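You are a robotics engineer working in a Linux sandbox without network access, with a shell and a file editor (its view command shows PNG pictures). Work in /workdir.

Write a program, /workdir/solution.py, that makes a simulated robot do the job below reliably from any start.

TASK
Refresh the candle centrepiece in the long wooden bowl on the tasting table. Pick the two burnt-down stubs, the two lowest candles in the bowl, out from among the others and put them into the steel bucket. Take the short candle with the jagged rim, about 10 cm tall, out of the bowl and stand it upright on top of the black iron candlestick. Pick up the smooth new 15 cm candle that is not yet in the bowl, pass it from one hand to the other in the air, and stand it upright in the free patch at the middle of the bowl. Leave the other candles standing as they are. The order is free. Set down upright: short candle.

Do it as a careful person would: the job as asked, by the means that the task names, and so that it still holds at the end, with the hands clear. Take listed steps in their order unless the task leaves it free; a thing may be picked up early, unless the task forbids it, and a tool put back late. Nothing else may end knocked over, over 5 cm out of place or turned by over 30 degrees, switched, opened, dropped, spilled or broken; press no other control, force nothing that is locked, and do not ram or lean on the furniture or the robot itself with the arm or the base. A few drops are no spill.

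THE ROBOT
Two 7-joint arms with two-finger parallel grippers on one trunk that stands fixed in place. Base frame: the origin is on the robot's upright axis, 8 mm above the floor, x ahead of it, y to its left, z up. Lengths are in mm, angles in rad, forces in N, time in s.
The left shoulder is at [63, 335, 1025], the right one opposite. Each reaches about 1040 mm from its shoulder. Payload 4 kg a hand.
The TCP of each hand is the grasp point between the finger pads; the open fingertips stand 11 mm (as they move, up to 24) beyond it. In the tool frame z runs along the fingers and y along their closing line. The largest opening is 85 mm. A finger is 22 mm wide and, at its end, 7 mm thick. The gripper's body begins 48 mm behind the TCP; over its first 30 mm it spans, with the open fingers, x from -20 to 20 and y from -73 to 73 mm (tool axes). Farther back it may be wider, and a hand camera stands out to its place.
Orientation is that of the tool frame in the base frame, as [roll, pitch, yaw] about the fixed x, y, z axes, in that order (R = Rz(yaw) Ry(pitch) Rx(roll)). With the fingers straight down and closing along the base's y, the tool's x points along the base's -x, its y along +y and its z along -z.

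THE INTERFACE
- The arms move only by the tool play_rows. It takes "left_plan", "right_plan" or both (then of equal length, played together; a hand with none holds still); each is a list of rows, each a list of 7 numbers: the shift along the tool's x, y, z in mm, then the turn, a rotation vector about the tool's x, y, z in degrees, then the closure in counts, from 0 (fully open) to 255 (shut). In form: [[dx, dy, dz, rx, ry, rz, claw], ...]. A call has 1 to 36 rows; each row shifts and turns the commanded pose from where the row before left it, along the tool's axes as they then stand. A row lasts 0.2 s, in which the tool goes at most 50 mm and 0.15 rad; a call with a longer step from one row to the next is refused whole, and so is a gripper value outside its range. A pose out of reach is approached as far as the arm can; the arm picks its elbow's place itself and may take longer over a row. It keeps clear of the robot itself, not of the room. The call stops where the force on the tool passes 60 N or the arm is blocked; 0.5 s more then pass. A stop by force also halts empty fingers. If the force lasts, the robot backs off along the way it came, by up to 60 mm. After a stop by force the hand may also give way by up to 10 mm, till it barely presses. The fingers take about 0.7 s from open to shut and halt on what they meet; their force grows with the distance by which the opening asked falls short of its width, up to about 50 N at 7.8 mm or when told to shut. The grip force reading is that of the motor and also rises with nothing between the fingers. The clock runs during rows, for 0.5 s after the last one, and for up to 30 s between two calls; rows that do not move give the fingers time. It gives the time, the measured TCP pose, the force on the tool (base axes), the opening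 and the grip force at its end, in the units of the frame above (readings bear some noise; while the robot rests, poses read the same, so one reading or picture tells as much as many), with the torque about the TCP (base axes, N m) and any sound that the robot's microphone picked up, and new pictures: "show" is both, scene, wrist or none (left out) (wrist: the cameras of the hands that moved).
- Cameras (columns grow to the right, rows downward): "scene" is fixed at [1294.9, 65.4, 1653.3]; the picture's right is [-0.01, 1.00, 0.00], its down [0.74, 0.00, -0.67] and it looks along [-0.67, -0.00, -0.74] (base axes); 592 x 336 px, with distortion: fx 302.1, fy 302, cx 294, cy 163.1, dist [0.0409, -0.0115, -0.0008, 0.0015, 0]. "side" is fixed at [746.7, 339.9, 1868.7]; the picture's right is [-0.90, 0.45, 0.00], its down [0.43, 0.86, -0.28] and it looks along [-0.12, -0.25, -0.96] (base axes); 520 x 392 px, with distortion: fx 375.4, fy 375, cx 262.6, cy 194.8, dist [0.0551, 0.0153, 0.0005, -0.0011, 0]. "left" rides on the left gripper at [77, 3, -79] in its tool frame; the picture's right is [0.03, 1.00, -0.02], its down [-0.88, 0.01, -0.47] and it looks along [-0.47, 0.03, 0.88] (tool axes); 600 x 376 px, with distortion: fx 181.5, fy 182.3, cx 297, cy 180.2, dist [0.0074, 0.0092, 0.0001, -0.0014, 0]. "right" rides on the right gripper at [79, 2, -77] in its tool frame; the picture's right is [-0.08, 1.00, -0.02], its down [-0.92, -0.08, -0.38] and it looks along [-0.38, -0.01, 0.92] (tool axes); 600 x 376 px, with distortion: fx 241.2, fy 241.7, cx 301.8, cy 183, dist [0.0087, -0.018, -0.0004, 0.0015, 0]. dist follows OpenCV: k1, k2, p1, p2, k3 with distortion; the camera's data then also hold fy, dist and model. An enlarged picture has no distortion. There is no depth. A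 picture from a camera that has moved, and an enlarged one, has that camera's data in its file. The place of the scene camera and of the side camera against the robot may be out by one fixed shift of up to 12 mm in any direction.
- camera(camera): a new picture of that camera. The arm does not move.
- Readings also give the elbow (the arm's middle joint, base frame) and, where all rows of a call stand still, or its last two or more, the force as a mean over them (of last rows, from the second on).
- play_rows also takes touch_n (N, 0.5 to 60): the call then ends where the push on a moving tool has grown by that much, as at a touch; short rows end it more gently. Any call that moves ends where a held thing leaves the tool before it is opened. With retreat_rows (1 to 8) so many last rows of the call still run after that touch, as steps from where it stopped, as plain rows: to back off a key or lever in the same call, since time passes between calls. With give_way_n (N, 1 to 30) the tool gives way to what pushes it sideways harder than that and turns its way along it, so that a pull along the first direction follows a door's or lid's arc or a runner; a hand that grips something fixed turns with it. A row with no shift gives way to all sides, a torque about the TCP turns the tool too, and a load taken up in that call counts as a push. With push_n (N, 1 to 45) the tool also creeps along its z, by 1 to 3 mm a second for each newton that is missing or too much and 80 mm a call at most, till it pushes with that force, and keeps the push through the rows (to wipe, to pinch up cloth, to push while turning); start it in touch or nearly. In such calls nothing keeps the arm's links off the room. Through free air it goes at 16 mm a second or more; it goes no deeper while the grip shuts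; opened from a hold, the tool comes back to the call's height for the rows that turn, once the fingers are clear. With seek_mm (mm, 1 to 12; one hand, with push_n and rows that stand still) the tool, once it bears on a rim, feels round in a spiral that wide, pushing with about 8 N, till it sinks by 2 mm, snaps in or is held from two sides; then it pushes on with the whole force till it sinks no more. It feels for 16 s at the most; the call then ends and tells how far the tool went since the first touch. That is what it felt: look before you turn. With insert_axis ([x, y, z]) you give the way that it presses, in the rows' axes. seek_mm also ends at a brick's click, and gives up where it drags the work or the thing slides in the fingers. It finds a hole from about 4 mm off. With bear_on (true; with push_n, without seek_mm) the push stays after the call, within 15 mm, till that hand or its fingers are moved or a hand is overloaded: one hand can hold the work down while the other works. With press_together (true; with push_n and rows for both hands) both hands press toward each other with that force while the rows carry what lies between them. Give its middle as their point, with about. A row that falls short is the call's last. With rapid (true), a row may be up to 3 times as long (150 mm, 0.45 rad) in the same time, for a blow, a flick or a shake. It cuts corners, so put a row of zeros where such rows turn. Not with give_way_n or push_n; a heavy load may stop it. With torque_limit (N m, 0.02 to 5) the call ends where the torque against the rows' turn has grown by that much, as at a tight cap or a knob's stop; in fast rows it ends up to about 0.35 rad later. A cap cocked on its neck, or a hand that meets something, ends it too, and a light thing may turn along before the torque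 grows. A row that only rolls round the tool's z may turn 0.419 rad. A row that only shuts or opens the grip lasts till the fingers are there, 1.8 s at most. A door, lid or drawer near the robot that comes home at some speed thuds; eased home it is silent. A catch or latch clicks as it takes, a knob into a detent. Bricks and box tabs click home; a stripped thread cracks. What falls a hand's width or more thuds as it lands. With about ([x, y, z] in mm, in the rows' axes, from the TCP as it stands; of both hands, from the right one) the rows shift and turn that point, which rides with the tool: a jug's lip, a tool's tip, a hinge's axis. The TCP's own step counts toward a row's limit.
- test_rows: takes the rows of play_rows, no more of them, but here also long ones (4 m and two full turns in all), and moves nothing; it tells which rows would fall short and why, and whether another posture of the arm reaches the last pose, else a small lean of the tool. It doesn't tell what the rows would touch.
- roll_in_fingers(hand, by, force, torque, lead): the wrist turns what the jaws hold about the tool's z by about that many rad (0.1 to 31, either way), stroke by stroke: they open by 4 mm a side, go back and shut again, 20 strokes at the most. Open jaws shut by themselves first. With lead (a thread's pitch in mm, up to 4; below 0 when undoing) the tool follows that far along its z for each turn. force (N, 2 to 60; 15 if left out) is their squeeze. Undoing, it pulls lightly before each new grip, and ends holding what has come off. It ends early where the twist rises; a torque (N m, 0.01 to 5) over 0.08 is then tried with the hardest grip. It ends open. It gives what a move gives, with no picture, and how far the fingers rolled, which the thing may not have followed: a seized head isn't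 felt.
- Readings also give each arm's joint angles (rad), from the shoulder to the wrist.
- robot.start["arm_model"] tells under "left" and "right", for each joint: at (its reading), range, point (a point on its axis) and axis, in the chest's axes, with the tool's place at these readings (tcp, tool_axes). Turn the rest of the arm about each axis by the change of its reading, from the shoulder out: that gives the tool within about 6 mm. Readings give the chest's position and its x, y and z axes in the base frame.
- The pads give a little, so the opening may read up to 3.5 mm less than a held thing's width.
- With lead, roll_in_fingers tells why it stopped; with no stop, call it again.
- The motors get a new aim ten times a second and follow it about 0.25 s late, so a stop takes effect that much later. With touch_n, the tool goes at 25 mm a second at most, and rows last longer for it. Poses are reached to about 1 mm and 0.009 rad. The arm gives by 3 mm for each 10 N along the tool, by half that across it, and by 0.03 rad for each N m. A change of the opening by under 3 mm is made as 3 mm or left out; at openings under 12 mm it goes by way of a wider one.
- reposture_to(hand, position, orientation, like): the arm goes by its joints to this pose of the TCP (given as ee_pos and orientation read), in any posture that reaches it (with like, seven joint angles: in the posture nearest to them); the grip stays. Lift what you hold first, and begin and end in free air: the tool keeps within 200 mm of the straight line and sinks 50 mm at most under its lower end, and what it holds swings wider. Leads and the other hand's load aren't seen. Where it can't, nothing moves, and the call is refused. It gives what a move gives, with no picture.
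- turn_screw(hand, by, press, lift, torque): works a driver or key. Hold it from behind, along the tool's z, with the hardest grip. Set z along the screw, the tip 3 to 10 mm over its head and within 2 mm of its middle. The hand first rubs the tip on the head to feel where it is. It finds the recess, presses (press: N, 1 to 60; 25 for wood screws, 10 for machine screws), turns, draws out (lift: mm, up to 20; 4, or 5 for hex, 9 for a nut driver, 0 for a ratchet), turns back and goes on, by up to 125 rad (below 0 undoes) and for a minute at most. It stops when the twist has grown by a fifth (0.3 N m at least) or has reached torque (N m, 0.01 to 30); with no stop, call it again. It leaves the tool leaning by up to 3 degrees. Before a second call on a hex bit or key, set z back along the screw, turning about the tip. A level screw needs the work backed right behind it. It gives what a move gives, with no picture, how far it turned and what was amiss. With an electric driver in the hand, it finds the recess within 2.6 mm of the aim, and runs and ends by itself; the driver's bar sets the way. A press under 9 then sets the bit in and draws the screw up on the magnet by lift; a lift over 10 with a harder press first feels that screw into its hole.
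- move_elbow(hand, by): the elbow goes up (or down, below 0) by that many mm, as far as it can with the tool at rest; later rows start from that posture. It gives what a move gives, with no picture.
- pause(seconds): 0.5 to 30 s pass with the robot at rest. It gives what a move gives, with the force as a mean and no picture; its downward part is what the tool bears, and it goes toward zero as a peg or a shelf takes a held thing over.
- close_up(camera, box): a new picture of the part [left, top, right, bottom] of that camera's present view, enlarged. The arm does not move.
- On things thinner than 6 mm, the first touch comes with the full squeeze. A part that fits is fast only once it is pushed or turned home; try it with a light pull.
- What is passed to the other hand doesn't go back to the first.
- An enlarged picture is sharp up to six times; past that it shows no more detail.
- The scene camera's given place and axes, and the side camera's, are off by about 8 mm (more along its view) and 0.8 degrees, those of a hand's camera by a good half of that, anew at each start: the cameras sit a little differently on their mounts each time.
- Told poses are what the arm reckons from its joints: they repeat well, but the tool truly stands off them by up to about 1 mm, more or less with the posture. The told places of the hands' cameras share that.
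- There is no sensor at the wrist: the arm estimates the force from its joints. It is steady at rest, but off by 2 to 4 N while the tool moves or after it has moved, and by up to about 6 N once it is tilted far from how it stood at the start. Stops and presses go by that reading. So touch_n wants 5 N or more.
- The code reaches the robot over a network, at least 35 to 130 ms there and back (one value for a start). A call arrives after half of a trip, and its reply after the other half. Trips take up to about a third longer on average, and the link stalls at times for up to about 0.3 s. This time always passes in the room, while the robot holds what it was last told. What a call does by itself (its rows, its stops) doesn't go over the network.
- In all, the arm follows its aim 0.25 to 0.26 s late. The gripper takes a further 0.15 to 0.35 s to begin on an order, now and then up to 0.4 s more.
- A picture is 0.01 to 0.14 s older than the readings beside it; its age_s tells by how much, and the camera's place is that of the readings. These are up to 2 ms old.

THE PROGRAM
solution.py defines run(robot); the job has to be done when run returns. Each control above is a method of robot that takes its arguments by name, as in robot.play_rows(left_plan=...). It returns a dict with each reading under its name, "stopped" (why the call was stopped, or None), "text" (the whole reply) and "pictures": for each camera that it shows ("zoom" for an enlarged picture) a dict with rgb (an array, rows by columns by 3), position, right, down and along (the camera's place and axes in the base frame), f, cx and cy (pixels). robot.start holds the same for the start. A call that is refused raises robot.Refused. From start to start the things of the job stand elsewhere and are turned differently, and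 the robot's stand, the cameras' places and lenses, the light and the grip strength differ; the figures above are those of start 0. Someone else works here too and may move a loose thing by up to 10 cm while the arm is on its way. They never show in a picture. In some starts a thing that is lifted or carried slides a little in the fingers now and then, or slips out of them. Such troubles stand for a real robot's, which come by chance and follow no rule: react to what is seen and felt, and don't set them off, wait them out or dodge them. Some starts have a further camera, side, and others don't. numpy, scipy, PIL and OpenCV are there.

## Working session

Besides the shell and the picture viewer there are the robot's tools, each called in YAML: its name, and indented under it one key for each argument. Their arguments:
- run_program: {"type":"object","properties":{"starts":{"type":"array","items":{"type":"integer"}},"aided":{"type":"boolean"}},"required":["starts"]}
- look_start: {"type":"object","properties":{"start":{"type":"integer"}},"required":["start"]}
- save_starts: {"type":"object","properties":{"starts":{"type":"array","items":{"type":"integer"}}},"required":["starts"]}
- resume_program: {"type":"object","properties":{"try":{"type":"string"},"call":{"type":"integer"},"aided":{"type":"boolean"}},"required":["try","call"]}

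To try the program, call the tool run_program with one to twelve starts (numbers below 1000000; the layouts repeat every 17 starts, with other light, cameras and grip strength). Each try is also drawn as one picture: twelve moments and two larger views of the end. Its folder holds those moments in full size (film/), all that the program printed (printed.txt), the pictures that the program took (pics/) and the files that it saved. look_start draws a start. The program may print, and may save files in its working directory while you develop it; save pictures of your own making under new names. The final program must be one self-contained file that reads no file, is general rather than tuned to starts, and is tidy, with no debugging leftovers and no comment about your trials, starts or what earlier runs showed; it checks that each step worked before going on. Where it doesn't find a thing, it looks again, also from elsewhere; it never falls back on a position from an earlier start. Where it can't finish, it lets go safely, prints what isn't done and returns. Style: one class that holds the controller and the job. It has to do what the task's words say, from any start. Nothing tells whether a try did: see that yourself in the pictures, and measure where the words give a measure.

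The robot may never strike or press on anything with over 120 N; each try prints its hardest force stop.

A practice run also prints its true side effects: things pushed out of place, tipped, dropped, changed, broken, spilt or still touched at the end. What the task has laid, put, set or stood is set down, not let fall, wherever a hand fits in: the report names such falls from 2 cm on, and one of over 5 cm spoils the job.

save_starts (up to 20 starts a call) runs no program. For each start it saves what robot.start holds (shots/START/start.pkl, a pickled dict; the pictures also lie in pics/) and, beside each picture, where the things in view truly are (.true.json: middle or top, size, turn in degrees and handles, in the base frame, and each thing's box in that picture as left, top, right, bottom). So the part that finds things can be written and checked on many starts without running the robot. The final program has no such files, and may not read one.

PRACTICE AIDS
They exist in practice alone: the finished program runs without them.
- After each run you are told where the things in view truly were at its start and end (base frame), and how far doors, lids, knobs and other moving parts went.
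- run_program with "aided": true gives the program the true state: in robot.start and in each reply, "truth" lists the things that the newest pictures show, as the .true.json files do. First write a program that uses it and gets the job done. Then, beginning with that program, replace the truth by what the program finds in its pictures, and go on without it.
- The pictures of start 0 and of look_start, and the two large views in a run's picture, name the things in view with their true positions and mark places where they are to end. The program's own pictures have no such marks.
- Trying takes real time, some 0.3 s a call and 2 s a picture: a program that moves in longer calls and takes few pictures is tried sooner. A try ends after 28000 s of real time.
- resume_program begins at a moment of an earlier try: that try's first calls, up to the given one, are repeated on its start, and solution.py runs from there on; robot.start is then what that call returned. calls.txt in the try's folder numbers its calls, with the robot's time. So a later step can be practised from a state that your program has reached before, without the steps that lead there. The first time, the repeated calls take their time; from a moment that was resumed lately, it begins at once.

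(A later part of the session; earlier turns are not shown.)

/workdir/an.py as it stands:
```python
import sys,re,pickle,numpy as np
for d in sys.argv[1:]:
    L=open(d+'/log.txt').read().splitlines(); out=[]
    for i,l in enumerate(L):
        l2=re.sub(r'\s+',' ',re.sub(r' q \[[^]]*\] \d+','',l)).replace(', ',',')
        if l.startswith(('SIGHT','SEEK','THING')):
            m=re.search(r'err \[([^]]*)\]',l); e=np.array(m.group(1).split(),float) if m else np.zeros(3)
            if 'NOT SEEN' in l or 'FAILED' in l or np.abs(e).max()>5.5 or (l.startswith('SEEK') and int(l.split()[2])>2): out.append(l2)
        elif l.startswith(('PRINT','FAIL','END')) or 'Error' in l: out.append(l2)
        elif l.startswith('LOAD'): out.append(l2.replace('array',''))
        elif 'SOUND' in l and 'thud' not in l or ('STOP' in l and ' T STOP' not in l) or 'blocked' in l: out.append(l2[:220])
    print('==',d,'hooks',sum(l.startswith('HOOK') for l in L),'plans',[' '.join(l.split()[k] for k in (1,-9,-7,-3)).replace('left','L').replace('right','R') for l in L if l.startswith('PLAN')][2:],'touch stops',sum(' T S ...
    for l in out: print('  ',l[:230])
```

run_program:
  starts: [104,105,107,109,112,113,114,115,116,117,118,119]
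  aided: true

```text
start 104: the program ran to its end; ended at 460 s after 281 calls; force stops 0; side effects: none; picture: runs/018_start104/film.png
truly, at the start (base frame, mm): candle stub middle [900.0, 175.0, 833.0], turned 135.0 degrees; steel spittoon middle [591.0, 385.0, 834.0], turned -177.0 degrees; candle stub middle [987.0, 112.0, 829.0], turned 120.0 degrees; short ragged candle middle [940.0, 260.0, 855.0], turned 134.0 degrees; iron candlestick middle [608.0, 148.0, 859.0], turned -171.0 degrees; new pillar candle middle [629.0, -109.0, 833.0], turned -155.0 degrees; dough bowl's middle top [978.0, -127.0, 803.0], turned -174.0 degrees
truly, at the end (base frame, mm): candle stub middle [587.0, 390.0, 792.0], turned 79.0 degrees; steel spittoon middle [591.0, 385.0, 834.0], turned -177.0 degrees; candle stub middle [569.0, 389.0, 846.0], turned 125.0 degrees; short ragged candle middle [607.0, 153.0, 1013.0], turned 122.0 degrees; iron candlestick middle [608.0, 148.0, 859.0], turned -171.0 degrees; new pillar candle middle [940.0, -124.0, 878.0], turned 137.0 degrees; dough bowl's middle top [978.0, -127.0, 803.0], turned -174.0 degrees
Done: put the first stub into the bucket.
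Done: put the second stub into the bucket.
Done: stand the new candle in the bowl's middle.
Done: stand the jagged candle on the candlestick.

start 105: the program ran to its end; ended at 486 s after 302 calls; force stops 0; side effects: none; picture: runs/018_start105/film.png
truly, at the start (base frame, mm): candle stub middle [918.0, 3.0, 829.0], turned -163.0 degrees; steel spittoon middle [600.0, 250.0, 830.0], turned -163.0 degrees; candle stub middle [1013.0, -59.0, 825.0], turned 165.0 degrees; short ragged candle middle [968.0, 90.0, 852.0], turned 95.0 degrees; iron candlestick middle [611.0, -2.0, 856.0], turned 171.0 degrees; new pillar candle middle [645.0, -263.0, 829.0], turned -177.0 degrees; dough bowl's middle top [968.0, -297.0, 799.0], turned -178.0 degrees
truly, at the end (base frame, mm): candle stub middle [583.0, 255.0, 788.0], turned 174.0 degrees; steel spittoon middle [595.0, 251.0, 830.0], turned -163.0 degrees; candle stub middle [576.0, 259.0, 843.0], turned 150.0 degrees; short ragged candle middle [609.0, -7.0, 1009.0], turned 78.0 degrees; iron candlestick middle [611.0, -2.0, 856.0], turned 171.0 degrees; new pillar candle middle [954.0, -288.0, 875.0], turned 112.0 degrees; dough bowl's middle top [969.0, -298.0, 799.0], turned -178.0 degrees
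Done: put the first stub into the bucket.
Done: put the second stub into the bucket.
Done: stand the new candle in the bowl's middle.
Done: stand the jagged candle on the candlestick.

start 107: the program ran to its end; ended at 491 s after 318 calls; force stops 0; side effects: none; picture: runs/018_start107/film.png
truly, at the start (base frame, mm): candle stub middle [909.0, 120.0, 834.0], turned 164.0 degrees; steel spittoon middle [615.0, 384.0, 835.0], turned 171.0 degrees; candle stub middle [1007.0, 55.0, 830.0], turned 175.0 degrees; short ragged candle middle [973.0, 191.0, 856.0], turned 144.0 degrees; iron candlestick middle [617.0, 113.0, 860.0], turned 180.0 degrees; new pillar candle middle [614.0, -140.0, 833.0], turned 174.0 degrees; dough bowl's middle top [950.0, -190.0, 803.0], turned 179.0 degrees
truly, at the end (base frame, mm): candle stub middle [599.0, 384.0, 792.0], turned 146.0 degrees; steel spittoon middle [615.0, 384.0, 835.0], turned 171.0 degrees; candle stub middle [607.0, 381.0, 844.0], turned -165.0 degrees; short ragged candle middle [620.0, 118.0, 1014.0], turned 132.0 degrees; iron candlestick middle [617.0, 113.0, 860.0], turned 180.0 degrees; new pillar candle middle [942.0, -181.0, 879.0], turned 104.0 degrees; dough bowl's middle top [950.0, -190.0, 803.0], turned 179.0 degrees
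Done: put the first stub into the bucket.
Done: put the second stub into the bucket.
Done: stand the new candle in the bowl's middle.
Done: stand the jagged candle on the candlestick.

start 109: the program ran to its end; ended at 579 s after 387 calls; force stops 0; side effects: none; picture: runs/018_start109/film.png
truly, at the start (base frame, mm): candle stub middle [884.0, 51.0, 845.0], turned -163.0 degrees; steel spittoon middle [602.0, 316.0, 846.0], turned 163.0 degrees; candle stub middle [990.0, 17.0, 841.0], turned 132.0 degrees; short ragged candle middle [928.0, 144.0, 867.0], turned 152.0 degrees; iron candlestick middle [587.0, 76.0, 871.0], turned -161.0 degrees; new pillar candle middle [599.0, -192.0, 844.0], turned 166.0 degrees; dough bowl's middle top [930.0, -236.0, 814.0], turned 180.0 degrees
truly, at the end (base frame, mm): candle stub middle [586.0, 315.0, 803.0], turned -156.0 degrees; steel spittoon middle [602.0, 316.0, 846.0], turned 163.0 degrees; candle stub middle [595.0, 322.0, 856.0], turned 121.0 degrees; short ragged candle middle [585.0, 79.0, 1025.0], turned 139.0 degrees; iron candlestick middle [587.0, 76.0, 871.0], turned -161.0 degrees; new pillar candle middle [921.0, -225.0, 890.0], turned 96.0 degrees; dough bowl's middle top [931.0, -236.0, 815.0], turned 180.0 degrees
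Done: put the first stub into the bucket.
Trouble while trying to put the second stub into the bucket: the stub slipped out of the left hand.
Done: put the second stub into the bucket.
Done: stand the new candle in the bowl's middle.
Done: stand the jagged candle on the candlestick.

start 112: the program ran to its end; ended at 469 s after 293 calls; force stops 0; side effects: none; picture: runs/018_start112/film.png
truly, at the start (base frame, mm): candle stub middle [888.0, -111.0, 835.0], turned -156.0 degrees; steel spittoon middle [627.0, 206.0, 836.0], turned -178.0 degrees; candle stub middle [978.0, -183.0, 831.0], turned 69.0 degrees; short ragged candle middle [957.0, -34.0, 857.0], turned 146.0 degrees; iron candlestick middle [591.0, -83.0, 861.0], turned -173.0 degrees; new pillar candle middle [574.0, -331.0, 835.0], turned 169.0 degrees; dough bowl's middle top [914.0, -414.0, 805.0], turned 175.0 degrees
truly, at the end (base frame, mm): candle stub middle [615.0, 211.0, 794.0], turned -171.0 degrees; steel spittoon middle [624.0, 206.0, 836.0], turned -177.0 degrees; candle stub middle [604.0, 214.0, 846.0], turned 74.0 degrees; short ragged candle middle [587.0, -82.0, 1015.0], turned 145.0 degrees; iron candlestick middle [591.0, -83.0, 861.0], turned -173.0 degrees; new pillar candle middle [904.0, -403.0, 880.0], turned 97.0 degrees; dough bowl's middle top [914.0, -414.0, 805.0], turned 175.0 degrees
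Done: put the first stub into the bucket.
Done: put the second stub into the bucket.
Done: stand the new candle in the bowl's middle.
Done: stand the jagged candle on the candlestick.

start 113: the program ran to its end; ended at 544 s after 321 calls; force stops 0; side effects: none; picture: runs/018_start113/film.png
truly, at the start (base frame, mm): candle stub middle [880.0, 168.0, 830.0], turned -162.0 degrees; steel spittoon middle [595.0, 413.0, 831.0], turned -170.0 degrees; candle stub middle [976.0, 122.0, 826.0], turned -168.0 degrees; short ragged candle middle [926.0, 249.0, 852.0], turned 80.0 degrees; iron candlestick middle [591.0, 167.0, 857.0], turned -165.0 degrees; new pillar candle middle [590.0, -88.0, 830.0], turned -169.0 degrees; dough bowl's middle top [938.0, -133.0, 800.0], turned -178.0 degrees
truly, at the end (base frame, mm): candle stub middle [578.0, 412.0, 789.0], turned -172.0 degrees; steel spittoon middle [595.0, 413.0, 831.0], turned -170.0 degrees; candle stub middle [584.0, 413.0, 842.0], turned -164.0 degrees; short ragged candle middle [594.0, 171.0, 1010.0], turned 64.0 degrees; iron candlestick middle [591.0, 167.0, 857.0], turned -165.0 degrees; new pillar candle middle [923.0, -126.0, 875.0], turned 123.0 degrees; dough bowl's middle top [938.0, -133.0, 800.0], turned -178.0 degrees
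Done: put the first stub into the bucket.
Done: put the second stub into the bucket.
Done: stand the new candle in the bowl's middle.
Trouble while trying to stand the jagged candle on the candlestick: the jagged candle slipped out of the left hand.
Trouble while trying to stand the jagged candle on the candlestick: the left arm was stopped in row 9 (left hand): the held thing left the tool; the commanded pose is now the measured one.
Trouble while trying to stand the jagged candle on the candlestick: the jagged candle slipped out of the left hand.
Done: stand the jagged candle on the candlestick.

start 114: the program ran to its end; ended at 554 s after 338 calls; force stops 0; side effects: none; picture: runs/018_start114/film.png
truly, at the start (base frame, mm): candle stub middle [895.0, -119.0, 830.0], turned -159.0 degrees; steel spittoon middle [640.0, 191.0, 831.0], turned -171.0 degrees; candle stub middle [990.0, -196.0, 826.0], turned 156.0 degrees; short ragged candle middle [950.0, -39.0, 852.0], turned 170.0 degrees; iron candlestick middle [604.0, -87.0, 856.0], turned 177.0 degrees; new pillar candle middle [596.0, -339.0, 829.0], turned -175.0 degrees; dough bowl's middle top [920.0, -424.0, 799.0], turned 175.0 degrees
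truly, at the end (base frame, mm): candle stub middle [622.0, 196.0, 788.0], turned -134.0 degrees; steel spittoon middle [637.0, 191.0, 831.0], turned -171.0 degrees; candle stub middle [618.0, 199.0, 845.0], turned 141.0 degrees; short ragged candle middle [601.0, -88.0, 1010.0], turned 165.0 degrees; iron candlestick middle [604.0, -86.0, 856.0], turned 176.0 degrees; new pillar candle middle [912.0, -414.0, 875.0], turned 111.0 degrees; dough bowl's middle top [920.0, -424.0, 800.0], turned 175.0 degrees
Done: put the first stub into the bucket.
Done: put the second stub into the bucket.
Done: stand the new candle in the bowl's middle.
Done: stand the jagged candle on the candlestick.

start 115: the program ran to its end; ended at 480 s after 297 calls; force stops 0; side effects: none; picture: runs/018_start115/film.png
truly, at the start (base frame, mm): candle stub middle [881.0, 119.0, 833.0], turned 95.0 degrees; steel spittoon middle [603.0, 395.0, 834.0], turned 162.0 degrees; candle stub middle [976.0, 60.0, 829.0], turned 137.0 degrees; short ragged candle middle [925.0, 207.0, 855.0], turned -163.0 degrees; iron candlestick middle [596.0, 134.0, 859.0], turned -167.0 degrees; new pillar candle middle [585.0, -130.0, 833.0], turned -176.0 degrees; dough bowl's middle top [929.0, -171.0, 803.0], turned -179.0 degrees
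truly, at the end (base frame, mm): candle stub middle [595.0, 391.0, 792.0], turned 96.0 degrees; steel spittoon middle [603.0, 395.0, 834.0], turned 162.0 degrees; candle stub middle [580.0, 404.0, 844.0], turned 161.0 degrees; short ragged candle middle [592.0, 136.0, 1013.0], turned -175.0 degrees; iron candlestick middle [596.0, 134.0, 859.0], turned -167.0 degrees; new pillar candle middle [922.0, -160.0, 878.0], turned 116.0 degrees; dough bowl's middle top [929.0, -171.0, 803.0], turned -179.0 degrees
Done: put the first stub into the bucket.
Done: put the second stub into the bucket.
Done: stand the new candle in the bowl's middle.
Done: stand the jagged candle on the candlestick.

start 116: the program ran to its end; ended at 449 s after 280 calls; force stops 0; side effects: none; picture: runs/018_start116/film.png
truly, at the start (base frame, mm): candle stub middle [858.0, 170.0, 830.0], turned -130.0 degrees; steel spittoon middle [546.0, 450.0, 831.0], turned -163.0 degrees; candle stub middle [953.0, 130.0, 826.0], turned -171.0 degrees; short ragged candle middle [936.0, 272.0, 853.0], turned 3.0 degrees; iron candlestick middle [574.0, 172.0, 856.0], turned 176.0 degrees; new pillar candle middle [606.0, -89.0, 829.0], turned -169.0 degrees; dough bowl's middle top [932.0, -115.0, 799.0], turned -176.0 degrees
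truly, at the end (base frame, mm): candle stub middle [535.0, 446.0, 788.0], turned -105.0 degrees; steel spittoon middle [545.0, 450.0, 831.0], turned -163.0 degrees; candle stub middle [518.0, 442.0, 841.0], turned -137.0 degrees; short ragged candle middle [575.0, 171.0, 1010.0], turned -11.0 degrees; iron candlestick middle [574.0, 172.0, 856.0], turned 176.0 degrees; new pillar candle middle [923.0, -106.0, 875.0], turned 122.0 degrees; dough bowl's middle top [932.0, -115.0, 799.0], turned -176.0 degrees
Done: put the first stub into the bucket.
Done: put the second stub into the bucket.
Done: stand the new candle in the bowl's middle.
Done: stand the jagged candle on the candlestick.

start 117: the program ran to its end; ended at 584 s after 355 calls; force stops 0; side effects: none; picture: runs/018_start117/film.png
truly, at the start (base frame, mm): candle stub middle [891.0, -76.0, 841.0], turned 142.0 degrees; steel spittoon middle [589.0, 231.0, 842.0], turned -179.0 degrees; candle stub middle [978.0, -121.0, 837.0], turned -100.0 degrees; short ragged candle middle [948.0, 16.0, 863.0], turned -172.0 degrees; iron candlestick middle [592.0, -34.0, 867.0], turned 172.0 degrees; new pillar candle middle [567.0, -297.0, 841.0], turned -169.0 degrees; dough bowl's middle top [910.0, -362.0, 811.0], turned 176.0 degrees
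truly, at the end (base frame, mm): candle stub middle [573.0, 239.0, 800.0], turned 153.0 degrees; steel spittoon middle [588.0, 232.0, 842.0], turned -179.0 degrees; candle stub middle [565.0, 242.0, 853.0], turned -97.0 degrees; short ragged candle middle [589.0, -35.0, 1021.0], turned -172.0 degrees; iron candlestick middle [592.0, -34.0, 867.0], turned 172.0 degrees; new pillar candle middle [901.0, -351.0, 886.0], turned 121.0 degrees; dough bowl's middle top [910.0, -362.0, 811.0], turned 176.0 degrees
Done: put the first stub into the bucket.
Done: put the second stub into the bucket.
Done: stand the new candle in the bowl's middle.
Done: stand the jagged candle on the candlestick.

start 118: the program ran to its end; ended at 473 s after 302 calls; force stops 0; side effects: none; picture: runs/018_start118/film.png
truly, at the start (base frame, mm): candle stub middle [924.0, -175.0, 837.0], turned -162.0 degrees; steel spittoon middle [659.0, 112.0, 838.0], turned -179.0 degrees; candle stub middle [1003.0, -228.0, 833.0], turned -111.0 degrees; short ragged candle middle [982.0, -88.0, 859.0], turned 123.0 degrees; iron candlestick middle [614.0, -150.0, 863.0], turned -178.0 degrees; new pillar candle middle [604.0, -409.0, 837.0], turned -177.0 degrees; dough bowl's middle top [944.0, -473.0, 807.0], turned 177.0 degrees
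truly, at the end (base frame, mm): candle stub middle [669.0, 120.0, 796.0], turned -132.0 degrees; steel spittoon middle [659.0, 112.0, 838.0], turned -179.0 degrees; candle stub middle [662.0, 98.0, 848.0], turned -78.0 degrees; short ragged candle middle [614.0, -148.0, 1017.0], turned 108.0 degrees; iron candlestick middle [614.0, -150.0, 863.0], turned -178.0 degrees; new pillar candle middle [938.0, -462.0, 882.0], turned 109.0 degrees; dough bowl's middle top [944.0, -473.0, 807.0], turned 177.0 degrees
Done: put the first stub into the bucket.
Done: put the second stub into the bucket.
Done: stand the new candle in the bowl's middle.
Trouble while trying to stand the jagged candle on the candlestick: the jagged candle slipped out of the right hand.
Done: stand the jagged candle on the candlestick.

start 119: the program ran to its end; ended at 534 s after 322 calls; force stops 0; side effects: none; picture: runs/018_start119/film.png
truly, at the start (base frame, mm): candle stub middle [895.0, 85.0, 827.0], turned 178.0 degrees; steel spittoon middle [615.0, 355.0, 828.0], turned 163.0 degrees; candle stub middle [972.0, 42.0, 823.0], turned 167.0 degrees; short ragged candle middle [971.0, 183.0, 849.0], turned 51.0 degrees; iron candlestick middle [595.0, 112.0, 853.0], turned 174.0 degrees; new pillar candle middle [600.0, -148.0, 827.0], turned 171.0 degrees; dough bowl's middle top [932.0, -197.0, 797.0], turned 178.0 degrees
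truly, at the end (base frame, mm): candle stub middle [604.0, 356.0, 786.0], turned -149.0 degrees; steel spittoon middle [613.0, 355.0, 828.0], turned 163.0 degrees; candle stub middle [597.0, 351.0, 838.0], turned -172.0 degrees; short ragged candle middle [595.0, 114.0, 1007.0], turned 34.0 degrees; iron candlestick middle [595.0, 112.0, 853.0], turned 174.0 degrees; new pillar candle middle [921.0, -186.0, 872.0], turned 104.0 degrees; dough bowl's middle top [932.0, -197.0, 797.0], turned 178.0 degrees
Done: put the first stub into the bucket.
Done: put the second stub into the bucket.
Done: stand the new candle in the bowl's middle.
Done: stand the jagged candle on the candlestick.
```

```bash
cd /workdir; python3 an.py runs/018_* | grep -v "PRINT Done"
```

```text
== runs/018_start104 hooks 1 plans ['stub 24.6 L 54.0', 'stub -3.6 L 34.0', 'stub 24.1 L 58.0', 'new 97.1 L 46.0', 'jagged 34.0 L 24.0'] touch stops 2 things 12
   SEEK 39 3 stub [900.4 175.2 850.2] err [0.4 0.2 2.2] tilt 0
   SIGHT 57 tall candle 12 NOT SEEN
   SEEK 58 4 tall candle [1055.2 21.7 976.7]
   SEEK 64 3 stub [898.8 161.6 837.7] err [ 0.8 -1.4 -2.3] tilt 0
   LOAD 81 [127.5 2.4] [125.3 2.2] err [([-0.3,0.5,-4. ])]
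   LOAD 83 [74. 2.7] [74.7 2.9] err [([ 0.8,0.7,-4.5])]
   SEEK 85 4 new candle [ 940.3 -123. 949. ] err [0.3 1. 1. ] tilt 0
   SEEK 89 3 jagged candle [942.1 257.8 872.5] err [ 2.1 -2.2 -0.5] tilt 0
   SEEK 97 4 jagged candle [ 608.7 151.1 1030.1] err [ 1.7 -1.9 -0.9] tilt 0
   END
== runs/018_start105 hooks 2 plans ['stub 22.4 L 42.0', 'stub -36.1 R 26.0', 'stub 2.5 L 26.0', 'stub 11.7 L 42.0', 'new 91.4 L 46.0', 'jagged 36.1 L 27.0'] touch stops 2 things 12
   SEEK 37 7 stub [919.3 1.5 846.9] err [ 1.3 -1.5 2.9] tilt 0
   SEEK 63 3 stub [979.4 -57. 836.1] err [ 1.4 -2. -0.9] tilt 0
   LOAD 90 [125.8 2.8] [124.7 2.5] err [([-0.3,0.1,-4.5])]
   LOAD 92 [75.2 3.4] [75.5 3.5] err [([ 0.1,0.6,-3.7])]
   SEEK 94 3 new candle [ 954.6 -287.8 945.6] err [0.6 0.2 1.6] tilt 0
   SEEK 97 4 jagged candle [969.3 87.4 870.4] err [ 1.3 -2.6 0.4] tilt 0
   END
== runs/018_start107 hooks 2 plans ['stub 29.3 L 54.0', 'stub -9.0 L 30.0', 'stub -0.1 L 42.0', 'stub 29.7 L 58.0', 'new 96.8 L 46.0', 'jagged 43.4 L 24.0'] touch stops 2 things 12
   SEEK 47 3 stub [910.6 119.4 851.7] err [ 1.6 -0.6 2.7] tilt 0
   SEEK 61 3 stub [1010.4 52.1 840.8] err [ 3.4 -2.9 -0.2] tilt 0
   SIGHT 64 jagged candle 12 NOT SEEN
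   SEEK 65 3 jagged candle [1021.4 145.2 873.4] err [ 4.4 -1.8 -0.6] tilt 0
   SEEK 74 4 stub [974.9 69.7 840.3] err [ 3.9 -2.3 -0.7] tilt 0
   SEEK 83 4 stub [902.8 91.9 840.4] err [ 3.8 -2.1 -0.6] tilt 0
   LOAD 101 [129.2 2.2] [128.9 2.2] err [([-0. ,0.9,-2.6])]
   LOAD 103 [76.3 3.9] [76.5 4. ] err [([ 0.4,0.4,-2.1])]
   SEEK 105 4 new candle [ 942.3 -179.9 950.2] err [0.3 1.1 1.2] tilt 0
   SEEK 109 4 jagged candle [1020.4 145.4 873.8] err [ 3.4 -1.6 -0.2] tilt 0
   SEEK 119 3 jagged candle [ 622.7 115.9 1031.4] err [ 2.7 -2.1 -0.6] tilt 0
   END
== runs/018_start109 hooks 3 plans ['stub 17.7 L 58.0', 'stub -3.3 L 34.0', 'stub -2.9 L 30.0', 'stub 20.5 L 58.0', 'stub -0.4 L 30.0', 'stub 18.8 L 58.0', 'stub 19.6 L 58.0', 'new 102.5 L 46.0', 'jagged 36.8 L 27.0'] touch stops 2 things 12
   SEEK 40 4 stub [884.2 51.2 862.6] err [0.2 0.2 2.6] tilt 0
   SEEK 54 6 stub [990.1 16. 850.7] err [ 0.1 -1. -1.3] tilt 0
   SEEK 68 5 stub [953.2 23.6 850.3] err [ 0.2 -1.4 -1.7] tilt 0
   SEEK 79 3 stub [875.8 26.7 850.3] err [-0.2 -1.3 -1.7] tilt 0
   SIGHT 86 stub 25 NOT SEEN
   SIGHT 91 tall candle 12 NOT SEEN
   SEEK 92 5 tall candle [1025.3 -95.6 989.3]
   play l 326.0 [871.2,61.9,918.5] o 2.0 F [-0.6,-1.8,1.0] STOP stopped in row 8 (left hand): the held thing left the tool; the commanded pose is now the measured one 
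   PRINT Trouble while trying to put the second stub into the bucket: the stub slipped out of the left hand.
   LOAD 130 [124.7 2.2] [124. 2.3] err [([ 0.4,-0.4,-5.2])]
   LOAD 132 [74. 4.3] [73.5 4.5] err [([-0.5,-0.9,-6.2])]
   SEEK 134 3 new candle [ 920.5 -223.9 960.7] err [-0.5 1.1 0.7] tilt 0
   SEEK 137 4 jagged candle [931.4 144.4 883.9] err [ 2.4 0.4 -1.1] tilt 0
   SEEK 146 4 jagged candle [ 587.4 78.1 1042.2] err [ 2.4 -0.9 -0.8] tilt 0
   END
== runs/018_start112 hooks 1 plans ['stub 24.2 L 42.0', 'stub -15.1 R 30.0', 'stub 26.9 L 42.0', 'new 83.1 L 46.0', 'jagged 39.3 R 24.0'] touch stops 2 things 12
   SEEK 47 7 stub [ 886.3 -111.5 851.1] err [-1.7 -0.5 1.1] tilt 0
   SEEK 64 8 stub [ 975.1 -182.8 839.7] err [-2.9 0.2 -2.3] tilt 0
   SEEK 78 5 stub [ 884.8 -136.2 840. ] err [-3.2 -0.2 -2. ] tilt 0
   LOAD 97 [127.1 2.2] [126.1 2.2] err [([ 0.5,0.1,-3.1])]
   LOAD 99 [75. 2.8] [74.1 2.7] err [([ 0. ,0. ,-3.9])]
   SEEK 112 3 jagged candle [ 588.8 -82.9 1031.6] err [ 1.8 -0.9 -1.4] tilt 0
   END
== runs/018_start113 hooks 1 plans ['stub 23.7 L 58.0', 'stub -4.8 L 42.0', 'stub 26.6 L 58.0', 'new 98.5 L 46.0', 'jagged 36.8 L 27.0', 'jagged 38.5 L 27.0', 'jagged 39.4 L 27.0'] touch stops 2 things 12
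   SEEK 42 3 stub [880.1 166.8 850.9] err [ 0.1 -1.2 5.9] tilt 0
   SIGHT 48 stub 110 [881.4 168.4 850.9] err [1.4 0.4 5.9] tilt 0
   SIGHT 49 stub 25 [880.3 168.5 850.9] err [0.3 0.5 5.9] tilt 0
   SIGHT 50 stub 25 [880.1 168.7 850.9] err [0.1 0.7 5.9] tilt 0
   LOAD 78 [126. 3.6] [126.3 3.4] err [([-0.6,-0.4,-6.9])]
   LOAD 80 [74. 3.2] [74.9 3.5] err [([-0.5,0.1,-5.9])]
   SEEK 82 4 new candle [ 923.7 -125.8 947.3] err [0.7 0.2 2.3] tilt 0
   SEEK 86 3 jagged candle [925.8 246.4 873.6] err [-0.2 -2.6 3.6] tilt 0
   play l 412.6 [918.0,246.8,939.3] o 55.2 F [0.5,-0.9,-2.2] STOP stopped in row 10 (left hand): the held thing left the tool; the commanded pose is now the measured one 
   PRINT Trouble while trying to stand the jagged candle on the candlestick: the jagged candle slipped out of the left hand.
   SEEK 92 3 jagged candle [929. 243.6 873.7] err [-0. -2.4 3.7] tilt 0
   play l 451.1 [922.0,245.6,939.6] o 67.7 F [-0.9,-0.9,-1.9] STOP stopped in row 9 (left hand): the held thing left the tool; the commanded pose is now the measured one 
   PRINT Trouble while trying to stand the jagged candle on the candlestick: the left arm was stopped in row 9 (left hand): the held thing left the tool; the commanded pose is now the measured one.
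   PRINT Trouble while trying to stand the jagged candle on the candlestick: the jagged candle slipped out of the left hand.
   SEEK 98 4 jagged candle [934.6 242.9 872.7] err [-0.4 -2.1 2.7] tilt 0
   SEEK 107 4 jagged candle [ 594.2 168.1 1029.8] err [ 0.2 -2.9 1.8] tilt 0
   END
== runs/018_start114 hooks 2 plans ['stub 15.0 L 38.0', 'stub 32.3 L 42.0', 'stub -20.3 R 30.0', 'stub 1.0 R 30.0', 'stub 14.2 L 38.0', 'new 85.5 L 46.0', 'jagged 44.9 R 24.0'] touch stops 2 things 12
   SEEK 46 5 stub [ 895.6 -118.6 847.7] err [0.6 0.4 2.7] tilt 0
   SIGHT 57 stub 25 NOT SEEN
   SEEK 58 5 stub [ 882.8 -146.5 847.6] err [0.8 0.5 2.6] tilt 0
   SEEK 73 3 stub [ 991.8 -197.2 834.9] err [ 1.8 -1.2 -2.1] tilt 0
   SEEK 84 5 stub [ 957.2 -176.8 834.8] err [ 1.2 -0.8 -2.2] tilt 0
   SEEK 97 5 stub [ 898.8 -122.9 835.4] err [ 0.8 -0.9 -1.6] tilt 0
   LOAD 117 [126.4 2. ] [123.9 1.5] err [([ 0.8,-0.3,-3.9])]
   LOAD 119 [74.8 3.4] [73.3 3.7] err [([ 0.4,-0.5,-5. ])]
   SEEK 130 3 jagged candle [ 603.8 -88. 1027.4] err [ 2.8 0. -0.6] tilt 0
   END
== runs/018_start115 hooks 2 plans ['stub 18.3 L 58.0', 'stub -8.9 L 34.0', 'stub -2.8 L 30.0', 'stub 25.6 L 54.0', 'new 107.5 L 46.0', 'jagged 36.8 L 27.0'] touch stops 2 things 12
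   SEEK 48 4 stub [976.6 58.4 837.5] err [ 0.6 -1.6 -2.5] tilt 0
   SEEK 58 4 stub [947.3 81.8 837. ] err [ 0.3 -1.2 -3. ] tilt 0
   SEEK 68 3 stub [875.6 107.4 837.7] err [ 0.6 -1.6 -2.3] tilt 0
   LOAD 85 [128.9 2.6] [127.9 2.3] err [([ 0.4,-0.3,-1.2])]
   LOAD 87 [75.2 3.2] [75. 3.3] err [([ 0.1,0.3,-1. ])]
   SEEK 89 5 new candle [ 922.6 -158.8 947.9] err [ 0.6 1.2 -0.1] tilt 0
   SEEK 101 4 jagged candle [ 595.4 136.5 1030.2] err [ 3.4 0.5 -0.8] tilt 0
   END
== runs/018_start116 hooks 1 plans ['stub 38.1 L 58.0', 'stub -0.0 L 42.0', 'stub 23.0 L 42.0', 'new 98.8 L 46.0', 'jagged 34.2 L 24.0'] touch stops 3 things 12
   SEEK 39 3 stub [859.6 169.3 848.9] err [ 1.6 -0.7 3.9] tilt 0
   SIGHT 65 tall candle 12 NOT SEEN
   SEEK 66 3 tall candle [1015.2 30.5 975. ]
   LOAD 81 [125.9 2.7] [124.1 2.8] err [([-0.4,0.7,-5.8])]
   LOAD 83 [73.8 2.5] [73.3 2.5] err [([ 0.5,0.3,-6.1])]
   SEEK 85 4 new candle [ 923.4 -104.7 944.7] err [ 0.4 1.3 -0.3] tilt 0
   SEEK 96 4 jagged candle [ 574.4 171.6 1029.1] err [-0.6 0.6 1.1] tilt 0
   END
== runs/018_start117 hooks 4 plans ['stub 20.3 L 46.0', 'stub -12.0 R 26.0', 'stub -5.8 R 30.0', 'stub -2.4 R 30.0', 'stub 0.1 L 34.0', 'stub 25.6 L 46.0', 'new 99.6 L 46.0', 'jagged 45.7 R 24.0'] touch stops 5 things 12
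   SEEK 36 5 stub [889.6 -75.3 856.9] err [-1.4 0.7 0.9] tilt 0
   SEEK 51 3 stub [ 979.6 -119.2 846.2] err [ 1.6 1.8 -1.8] tilt 0
   SEEK 60 4 stub [ 983.4 -112.6 846.1] err [ 1.4 1.4 -1.9] tilt 0
   SEEK 72 4 stub [ 975.2 -109.2 846.1] err [ 1.2 1.8 -1.9] tilt 0
   SEEK 83 3 stub [941.6 -96.2 846.2] err [ 0.6 1.8 -1.8] tilt 0
   play r 309.6 [922.0,-67.6,870.7] o 10.9 F [1.2,-0.6,0.3] STOP stopped in row 1 (right hand): the held thing left the tool; the commanded pose is now the measured one 
   LOAD 108 [125.4 1.6] [126.2 -0.4] err [([ 0.2,0.9,-4.5])]
   LOAD 110 [74.4 2.9] [73.4 2.7] err [([ 0.2,0.9,-6.2])]
   SIGHT 121 candlestick 12 [591. -45.7 967.4] err [ -1. -11.7 -1.6] tilt 0
   SEEK 122 5 jagged candle [ 591. -34. 1037.3] err [ 2. 1. -1.7] tilt 0
   END
== runs/018_start118 hooks 1 plans ['stub 21.6 R 58.0', 'stub -5.2 R 30.0', 'stub 26.8 R 58.0', 'new 82.0 L 46.0', 'jagged 43.2 R 24.0', 'jagged 43.9 R 24.0'] touch stops 2 things 12
   SEEK 39 5 stub [ 924.2 -175.6 856. ] err [ 0.2 -0.6 4. ] tilt 0
   SEEK 55 3 stub [1006.1 -228.3 843.7] err [ 3.1 -0.3 -0.3] tilt 0
   SEEK 63 4 stub [ 915.7 -179. 845.2] err [ 2.7 -0. 1.2] tilt 0
   LOAD 81 [126.4 1.7] [125.2 2.8] err [([-0.3,-0.7,-5.6])]
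   LOAD 83 [73.6 3.4] [74.3 3.3] err [([-0.5,0.5,-5.1])]
   SEEK 87 5 jagged candle [983.6 -89.8 877.7] err [ 1.6 -1.8 0.7] tilt 0
   play r 389.7 [961.8,-94.2,1084.6] o 0.0 F [-0.1,1.1,0.2] STOP stopped in row 8 (right hand): the held thing left the tool; the commanded pose is now the measured one [('SOUND','thud')]
   PRINT Trouble while trying to stand the jagged candle on the candlestick: the jagged candle slipped out of the right hand.
   SEEK 95 7 jagged candle [ 966.3 -100. 878.3] err [ 1.3 -1. 1.3] tilt 0
   SEEK 108 5 jagged candle [ 615.5 -149.2 1035.2] err [ 1.5 -1.2 0.2] tilt 0
   END
== runs/018_start119 hooks 3 plans ['stub 33.0 L 54.0', 'stub -1.6 L 26.0', 'stub -26.3 L 26.0', 'stub 1.2 L 34.0', 'stub 21.9 L 58.0', 'new 100.3 L 46.0', 'jagged 41.3 L 27.0'] touch stops 3 things 12
   SEEK 37 3 stub [894.7 85. 843.7] err [-0.3 0. 1.7] tilt 0
   SEEK 51 3 stub [972.7 40. 830.2] err [ 0.7 -2. -3.8] tilt 0
   SEEK 59 3 stub [1015.7 96. 830.4] err [ 0.7 -2. -3.6] tilt 0
   LOAD 96 [125.4 1.9] [124.1 2. ] err [([ 1. ,-0. ,-4.1])]
   LOAD 98 [74.8 4.3] [74.8 4.3] err [([ 0.3,0.7,-3.9])]
   SEEK 102 3 jagged candle [969.3 181.5 866.7] err [-1.7 -1.5 -0.3] tilt 0
   SEEK 110 4 jagged candle [ 594. 113. 1024.5] err [-1. -1. -0.5] tilt 0
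   END
```

```bash
cd /workdir && n=$(grep -n "Done: stand the new" runs/018_start113/log.txt | cut -d: -f1); tail -n +$n runs/018_start113/log.txt | sed -e 's/ q \[[^]]*\] [0-9]* / /;s/, /,/g;s/  */ /g' | cut -c1-190
```

```text
PRINT Done: stand the new candle in the bowl's middle.
repo r 382.3 [500.5,-639.9,1300.1] o 85.2 F [0.7,2.2,0.4] 
play l 386.6 [778.5,376.9,1089.7] o 85.2 F [-1.3,0.6,-1.5] 
play l 390.1 [778.8,135.4,1089.6] o 85.2 F [-1.1,1.3,-1.2] 
SEEK 86 3 jagged candle [925.8 246.4 873.6] err [-0.2 -2.6 3.6] tilt 0
PLAN jagged candle score 24.8 room 36.8 hand left yaw -5.5 pitch 27.0 lead 6.0
play l 393.1 [856.3,253.7,1089.1] o 85.2 F [-0.7,-1.0,-1.5] 
SIGHT 89 jagged candle 110 [925.9 246.1 873.6] err [-0.1 -2.9 3.6] tilt 0
play l 401.1 [856.8,253.2,915.0] o 85.2 F [-1.3,0.1,-1.8] T 
play l 401.9 [856.9,253.3,915.8] o 85.2 F [-1.3,0.2,-1.7] T 
SIGHT 90 jagged candle 25 [923.7 246.5 873.6] err [-2.3 -2.5 3.6] tilt 0
play l 403.3 [864.4,252.3,905.8] o 85.2 F [-0.7,-0.4,-1.9] 
play l 406.9 [918.5,247.1,869.1] o 85.2 F [0.0,-1.1,-1.6] T 
SIGHT 91 jagged candle 25 [924.5 247.1 873.6] err [-1.5 -1.9 3.6] tilt 0
play l 409.2 [918.7,247.4,869.4] o 78.5 F [-0.3,-0.5,-1.6] 
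play l 410.2 [918.1,247.0,873.1] o 78.5 F [-0.1,-0.9,-4.8] 
play l 412.6 [918.0,246.8,939.3] o 55.2 F [0.5,-0.9,-2.2] STOP stopped in row 10 (left hand): the held thing left the tool; the commanded pose is now the measured one 
PRINT Trouble while trying to stand the jagged candle on the candlestick: the jagged candle slipped out of the left hand.
play l 415.4 [918.1,247.4,1089.7] o 0.0 F [-1.5,-0.3,-1.5] 
play l 417.7 [917.9,247.3,1089.9] o 85.2 F [-1.3,-0.5,-1.2] 
repo l 421.4 [500.1,639.9,1299.8] o 85.2 F [0.5,-0.3,-2.7] 
play l 425.6 [768.0,377.1,1089.6] o 85.2 F [-0.8,-0.6,-0.6] 
play l 429.1 [768.3,136.9,1089.6] o 85.2 F [-1.1,-0.5,-1.3] 
SEEK 92 3 jagged candle [929. 243.6 873.7] err [-0. -2.4 3.7] tilt 0
PLAN jagged candle score 25.3 room 38.5 hand left yaw -5.7 pitch 27.0 lead 6.0
play l 432.0 [859.9,250.4,1089.3] o 85.2 F [-0.5,-0.4,-1.9] 
SIGHT 95 jagged candle 110 [929. 243.6 873.7] err [-0. -2.4 3.7] tilt 0
play l 440.0 [859.5,250.3,914.0] o 85.2 F [0.1,-1.4,-0.6] T 
play l 440.9 [859.7,250.2,914.6] o 85.2 F [0.0,-1.4,-0.5] T 
SIGHT 96 jagged candle 25 [927. 244. 873.7] err [-2. -2. 3.7] tilt 0
play l 442.2 [867.1,249.6,906.4] o 85.2 F [-0.6,-2.7,-1.1] 
play l 445.9 [921.5,245.0,869.0] o 85.2 F [-0.4,0.1,-2.0] T 
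SIGHT 97 jagged candle 25 [928. 244.2 873.7] err [-1. -1.8 3.7] tilt 0
play l 447.9 [921.4,244.0,870.2] o 78.0 F [-2.0,-0.9,-0.4] 
play l 448.9 [921.5,245.6,870.9] o 78.0 F [-0.7,-1.0,-5.1] 
play l 451.1 [922.0,245.6,939.6] o 67.7 F [-0.9,-0.9,-1.9] STOP stopped in row 9 (left hand): the held thing left the tool; the commanded pose is now the measured one 
PRINT Trouble while trying to stand the jagged candle on the candlestick: the left arm was stopped in row 9 (left hand): the held thing left the tool; the commanded pose is now the measured 
play l 453.9 [921.9,245.9,1103.4] o 0.0 F [-1.2,-0.7,-1.5] 
PRINT Trouble while trying to stand the jagged candle on the candlestick: the jagged candle slipped out of the left hand.
play l 456.0 [921.9,245.8,1103.5] o 85.2 F [-1.2,-0.7,-1.5] 
repo l 460.4 [500.8,639.3,1299.4] o 85.2 F [0.4,-1.1,-1.0] 
play l 464.7 [772.7,377.6,1089.4] o 85.2 F [-0.4,-0.7,-0.3] 
play l 468.2 [771.3,136.2,1089.3] o 85.2 F [0.1,0.0,-0.2] 
play l 471.7 [838.0,409.4,1089.6] o 85.2 F [0.1,-0.2,-0.5] 
SEEK 98 4 jagged candle [934.6 242.9 872.7] err [-0.4 -2.1 2.7] tilt 0
PLAN jagged candle score 25.5 room 39.4 hand left yaw -5.7 pitch 27.0 lead 6.0
play l 475.2 [864.9,249.2,1088.5] o 85.2 F [-0.4,-1.1,-1.7] 
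SIGHT 102 jagged candle 110 [935. 242.8 872.7] err [ 0. -2.2 2.7] tilt 0
play l 483.2 [865.2,248.9,915.2] o 85.2 F [-0.7,-0.1,-0.5] T 
play l 484.1 [865.2,248.9,915.2] o 85.2 F [-0.6,-0.2,-0.5] T 
SIGHT 103 jagged candle 25 [933. 242.6 872.7] err [-2. -2.4 2.7] tilt 0
play l 486.2 [873.1,248.4,906.9] o 85.2 F [-0.5,-0.7,-2.3] 
play l 489.9 [927.1,243.6,868.5] o 85.2 F [-0.1,-1.5,-2.2] T 
SIGHT 104 jagged candle 25 [933.4 243.2 872.7] err [-1.6 -1.8 2.7] tilt 0
play l 492.1 [927.0,243.3,868.8] o 78.0 F [-0.5,-2.0,-0.2] 
play l 493.2 [927.8,244.1,871.8] o 78.0 F [-0.2,0.0,-6.0] 
play l 495.8 [927.7,243.4,938.9] o 78.0 F [-1.0,-1.1,-5.1] 
play l 498.6 [926.3,244.2,1102.6] o 78.0 F [-0.6,-1.9,-4.3] 
play l 502.4 [587.0,167.0,1102.3] o 78.0 F [-0.7,-1.4,-4.4] 
play r 507.3 [532.8,-124.5,1088.7] o 85.2 F [0.7,0.5,1.3] 
SIGHT 105 candlestick 120 [592.9 170.8 957.4] err [ 1.9 3.8 -0.6] tilt 0
play l 509.8 [586.8,172.4,1060.2] o 78.0 F [0.0,-2.6,-3.9] 
play l 511.4 [586.9,172.5,1045.5] o 78.0 F [-0.2,-1.4,-3.9] T 
play l 514.3 [587.0,172.3,1027.2] o 78.0 F [0.3,-0.5,-1.3] T STOP stopped in row 12 (left hand): the force on the tool changed by as much as was asked; the commanded pose now lies on the row
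SIGHT 106 candlestick 12 [593.8 169.2 957.4] err [ 2.8 2.2 -0.6] tilt 0
play l 516.1 [586.8,172.3,1027.3] o 85.2 F [0.5,-0.6,-1.4] 
play l 519.1 [518.4,193.1,1063.7] o 85.2 F [0.1,-1.4,-1.9] 
play l 521.5 [518.2,192.9,1158.0] o 85.2 F [-1.4,-1.1,-2.1] 
play r 523.8 [533.2,-124.4,1158.0] o 85.2 F [0.8,1.3,1.4] 
repo r 528.7 [500.2,-640.1,1300.0] o 85.2 F [-0.4,1.1,1.9] 
play l 531.4 [442.6,301.0,1158.7] o 85.2 F [0.4,-1.2,-1.0] 
play l 534.9 [442.0,60.6,1156.8] o 85.2 F [-0.1,-0.2,-1.1] 
SEEK 107 4 jagged candle [ 594.2 168.1 1029.8] err [ 0.2 -2.9 1.8] tilt 0
PRINT Done: stand the jagged candle on the candlestick.
play l 538.3 [400.3,67.5,1227.1] o 85.2 F [0.7,-2.5,-1.5] 
play l 539.5 [400.3,67.5,1226.9] o 85.2 F [0.6,-2.4,-1.4] 
repo l 544.1 [500.0,640.3,1300.0] o 85.2 F [0.0,-1.6,-0.6] 
END
```

```bash
cd /workdir && awk '/Done: put the first/{f=1} /Done: put the second/{f=0} f' runs/018_start117/log.txt | grep -vE "^repo|o 85" | sed -e 's/ q \[[^]]*\] [0-9]* / /;s/, /,/g;s/  */ /g' | cut -c1-150; tail -22 runs/018_start117/log.txt | sed -e 's/ q \[[^]]*\] [0-9]* / /;s/, /,/g;s/  */ /g' | cut -c1-150 | head -12; cat dat.py
```

```text
PRINT Done: put the first stub into the bucket.
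SEEK 51 3 stub [ 979.6 -119.2 846.2] err [ 1.6 1.8 -1.8] tilt 0
SIGHT 54 jagged candle 12 [949.2 16.1 879.9] err [ 1.2 0.1 -1.1] tilt 0
SIGHT 55 tall candle 12 [ 884.5 -209.6 962.9]
SIGHT 56 tall candle 12 [1011.8 -227.9 982.8]
PLAN stub score -32.5 room -12.0 hand right yaw -15.1 pitch 26.0 lead 7.0
HOOK right [-100.9 28.9] [ 3.9 45. 14. ] [-18.2 32.6 0.9] 14
SIGHT 58 stub 110 [ 979.7 -119.8 846.2] err [ 1.7 1.2 -1.8] tilt 0
SIGHT 59 stub 25 [ 980.8 -120.2 846.2] err [ 2.8 0.8 -1.8] tilt 0
play r 186.0 [911.5,-90.5,963.8] o 28.0 F [-0.6,-1.0,-0.2] 
play r 189.0 [962.6,-87.3,899.1] o 28.0 F [-0.1,-0.4,-0.4] 
play r 192.8 [961.3,-87.7,862.3] o 28.0 F [1.4,-0.3,0.0] T 
play r 195.6 [962.8,-89.1,871.5] o 15.7 F [-0.3,-2.8,5.0] 
play r 197.2 [950.8,-82.3,877.5] o 10.1 F [1.2,-1.6,-0.5] T STOP stopped in row 4 (right hand): the held thing left the tool; the commanded pose is no
play r 198.8 [950.8,-82.3,877.8] o 28.0 F [1.2,-1.8,-1.0] 
play r 201.3 [950.8,-82.9,921.9] o 28.0 F [1.6,-0.9,-2.7] 
play r 204.3 [907.8,-96.8,1096.2] o 28.0 F [1.4,-0.4,-2.1] 
SEEK 60 4 stub [ 983.4 -112.6 846.1] err [ 1.4 1.4 -1.9] tilt 0
SIGHT 64 jagged candle 12 [949. 16. 879.9] err [ 1. 1. -1.1] tilt 0
SIGHT 65 tall candle 12 [ 884.4 -209.8 962.9]
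SIGHT 66 tall candle 12 [1012. -227.9 982.8]
PLAN stub score -24.3 room -5.8 hand right yaw -14.7 pitch 30.0 lead 7.0
HOOK right [-100.9 28.9] [13.3 45. 14. ] [-23.3 29.2 0.9] 12
SIGHT 70 stub 110 [ 983.2 -113. 846.1] err [ 1.2 1. -1.9] tilt 0
SIGHT 71 stub 25 [ 984.5 -113.1 846.1] err [ 2.5 0.9 -1.9] tilt 0
play r 224.9 [909.8,-95.4,962.7] o 28.0 F [0.9,-1.9,1.6] 
play r 227.8 [960.8,-83.2,898.9] o 28.0 F [1.0,-1.7,-1.8] 
play r 231.6 [962.7,-83.6,862.4] o 28.0 F [-1.0,-0.2,-0.1] T 
play r 233.4 [963.9,-84.7,867.5] o 17.1 F [0.5,-2.2,1.0] 
play r 234.7 [954.3,-80.7,869.2] o 10.9 F [2.5,-3.2,-0.5] T STOP stopped in row 3 (right hand): the held thing left the tool; the commanded pose is no
play r 236.3 [954.3,-80.7,869.2] o 27.7 F [1.8,-2.8,-0.7] 
play r 238.9 [954.3,-80.9,914.8] o 27.7 F [2.1,-0.1,-3.4] 
play r 241.9 [913.7,-92.9,1095.3] o 27.7 F [-0.1,0.0,-0.2] 
SEEK 72 4 stub [ 975.2 -109.2 846.1] err [ 1.2 1.8 -1.9] tilt 0
SIGHT 76 jagged candle 12 [948.9 15.8 879.9] err [ 0.9 -0.2 -1.1] tilt 0
SIGHT 77 tall candle 12 [ 884.3 -209.8 962.9]
SIGHT 78 tall candle 12 [1011.6 -227.8 982.8]
PLAN stub score -20.3 room -2.4 hand right yaw -18.4 pitch 30.0 lead 7.0
HOOK right [-100.9 28.9] [13.6 48. 13.2] [-22.6 29.2 1.3] 16
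SIGHT 81 stub 110 [ 975.6 -109.8 846.1] err [ 1.6 1.2 -1.9] tilt 0
SIGHT 82 stub 25 [ 976.6 -110. 846.1] err [ 2.6 1. -1.9] tilt 0
play r 262.1 [905.9,-91.6,965.1] o 27.7 F [-0.5,-1.9,0.0] 
play r 265.1 [953.9,-81.0,900.6] o 27.7 F [0.6,-2.9,-0.6] 
play r 269.0 [954.1,-80.3,862.6] o 27.7 F [0.4,-0.5,0.4] T 
play r 271.0 [955.8,-82.3,867.0] o 17.6 F [-0.2,-2.0,4.0] 
play r 273.7 [917.1,-70.8,869.6] o 11.5 F [1.9,-0.7,-1.1] T STOP stopped in row 9 (right hand): the held thing left the tool; the commanded pose is no
play r 275.3 [917.1,-70.8,869.7] o 27.7 F [0.5,-1.9,-1.6] 
play r 277.9 [917.2,-70.6,914.4] o 27.7 F [0.6,-0.9,-0.8] 
play r 280.9 [889.5,-80.2,1096.6] o 27.7 F [1.3,-0.7,-1.5] 
SEEK 83 3 stub [941.6 -96.2 846.2] err [ 0.6 1.8 -1.8] tilt 0
SIGHT 86 jagged candle 12 [948.9 15.7 879.9] err [ 0.9 0.7 -1.1] tilt 0
SIGHT 87 tall candle 12 [ 884.4 -209.6 962.9]
SIGHT 88 tall candle 12 [1011.8 -227.8 982.8]
PLAN stub score -3.8 room 0.1 hand left yaw -13.8 pitch 34.0 lead 7.0
HOOK right [-66.2 35.2] [14.9 54. 11.6] [-21.5 29. 1.9] 21
SIGHT 90 stub 110 [941.9 -96.9 846.2] err [ 0.9 1.1 -1.8] tilt 0
SIGHT 91 stub 25 [942.5 -97.2 846.2] err [ 1.5 0.8 -1.8] tilt 0
play r 300.7 [879.9,-77.7,971.3] o 28.0 F [0.8,0.4,-2.3] 
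play r 303.7 [920.9,-68.6,900.8] o 28.0 F [0.7,0.5,0.0] 
play r 307.8 [921.2,-69.0,863.7] o 28.3 F [0.4,-1.4,1.5] T 
play r 309.6 [922.0,-67.6,870.7] o 10.9 F [1.2,-0.6,0.3] STOP stopped in row 1 (right hand): the held thing left the tool; the commanded pose is now t
play r 313.5 [853.6,-32.4,872.6] o 10.4 F [2.5,-2.5,-0.1] T 
play r 315.1 [853.6,-32.2,872.7] o 28.3 F [2.2,-2.0,-0.9] 
play r 317.7 [853.8,-32.2,918.1] o 28.3 F [0.8,-0.9,-2.4] 
play r 320.7 [839.3,-37.2,1095.1] o 28.3 F [0.7,-0.6,0.1] 
SEEK 92 2 stub [882. -53.6 845.4] err [ 1. 2.4 -2.6] tilt 0
SIGHT 94 jagged candle 12 [948.4 15.5 879.9] err [ 0.4 0.5 -1.1] tilt 0
SIGHT 95 tall candle 12 [ 884.1 -209.3 962.9]
PLAN stub score 18.7 room 25.6 hand left yaw 3.0 pitch 46.0 lead 7.0
SIGHT 96 stub 110 [881.5 -53.9 845.4] err [ 0.5 2.1 -2.6] tilt 0
SIGHT 97 stub 25 [882.5 -54.6 845.4] err [ 1.5 1.4 -2.6] tilt 0
SIGHT 98 stub 25 [882.3 -55.2 845.4] err [ 1.3 0.8 -2.6] tilt 0
play l 353.6 [878.1,-55.4,845.6] o 72.5 F [-1.2,-0.1,1.4] 
play l 355.3 [878.0,-55.0,851.8] o 72.5 F [-0.4,-0.5,-2.0] 
play l 357.9 [872.9,-52.2,915.8] o 72.5 F [-1.0,-0.5,-2.3] 
play l 360.9 [827.9,-22.1,1096.9] o 72.5 F [-1.4,-0.3,-2.2] 
play l 365.3 [588.3,234.6,1094.3] o 72.5 F [-0.6,0.3,-2.1] 
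play l 367.7 [585.5,232.9,1001.5] o 72.5 F [-1.4,1.0,-1.8] 
SIGHT 99 bucket 25 [588.1 232.5 916.3] err [ 0.1 0.5 -1.7] tilt 0
play l 369.6 [586.9,232.7,991.3] o 72.5 F [-1.5,-0.3,-0.7] 
play l 374.6 [588.5,232.0,888.5] o 72.5 F [0.0,-1.3,-0.7] T 
SEEK 101 2 bucket [587.4 233.1 916.3] err [-0.6 1.1 -1.7] tilt 0
play r 536.6 [935.2,10.3,943.3] o 73.6 F [1.4,0.0,-4.9] 
play r 539.3 [935.7,10.5,1109.1] o 73.6 F [2.0,-0.7,-4.3] 
play r 543.0 [586.1,-36.2,1109.2] o 73.6 F [0.1,-1.6,-5.2] 
play l 547.3 [532.1,257.1,1095.4] o 85.1 F [-0.7,-0.4,-0.7] 
SIGHT 120 candlestick 120 [592.7 -34. 967.4] err [ 0.7 -0. -1.6] tilt 0
play r 549.4 [587.7,-36.3,1070.3] o 73.6 F [0.9,-0.6,-3.2] 
play r 550.8 [588.2,-36.0,1055.7] o 73.6 F [2.4,-1.7,-3.4] T 
play r 554.1 [588.1,-36.4,1031.3] o 73.6 F [1.0,-0.2,-2.8] T STOP stopped in row 14 (right hand): the force on the tool changed by as much as was aske
SIGHT 121 candlestick 12 [591. -45.7 967.4] err [ -1. -11.7 -1.6] tilt 0
play r 556.2 [588.2,-36.5,1031.5] o 85.1 F [0.6,-0.8,-2.0] 
play r 559.2 [524.0,-72.1,1064.3] o 85.1 F [2.3,-0.6,-2.2] 
play r 561.6 [523.7,-72.4,1171.3] o 85.1 F [0.5,-1.1,-2.5] 
import pickle, numpy as np, cv2
from mont import mont
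RUNS=[0,1,2,3,8,9,12,16]
def pics(s,run='009'): return pickle.load(open(f'/workdir/runs/{run}_start{s}/pics.pkl','rb'))
def start(s,run='009'): return pickle.load(open(f'/workdir/runs/{run}_start{s}/start.pkl','rb'))
np.set_printoptions(precision=1, suppress=True, linewidth=200)
exec(open('/workdir/src/a_head.py').read()+open('/workdir/src/b_vision.py').read())
def bgr(v): return np.clip(v['rgb'][...,::-1],0,255).astype(np.uint8).copy()
```

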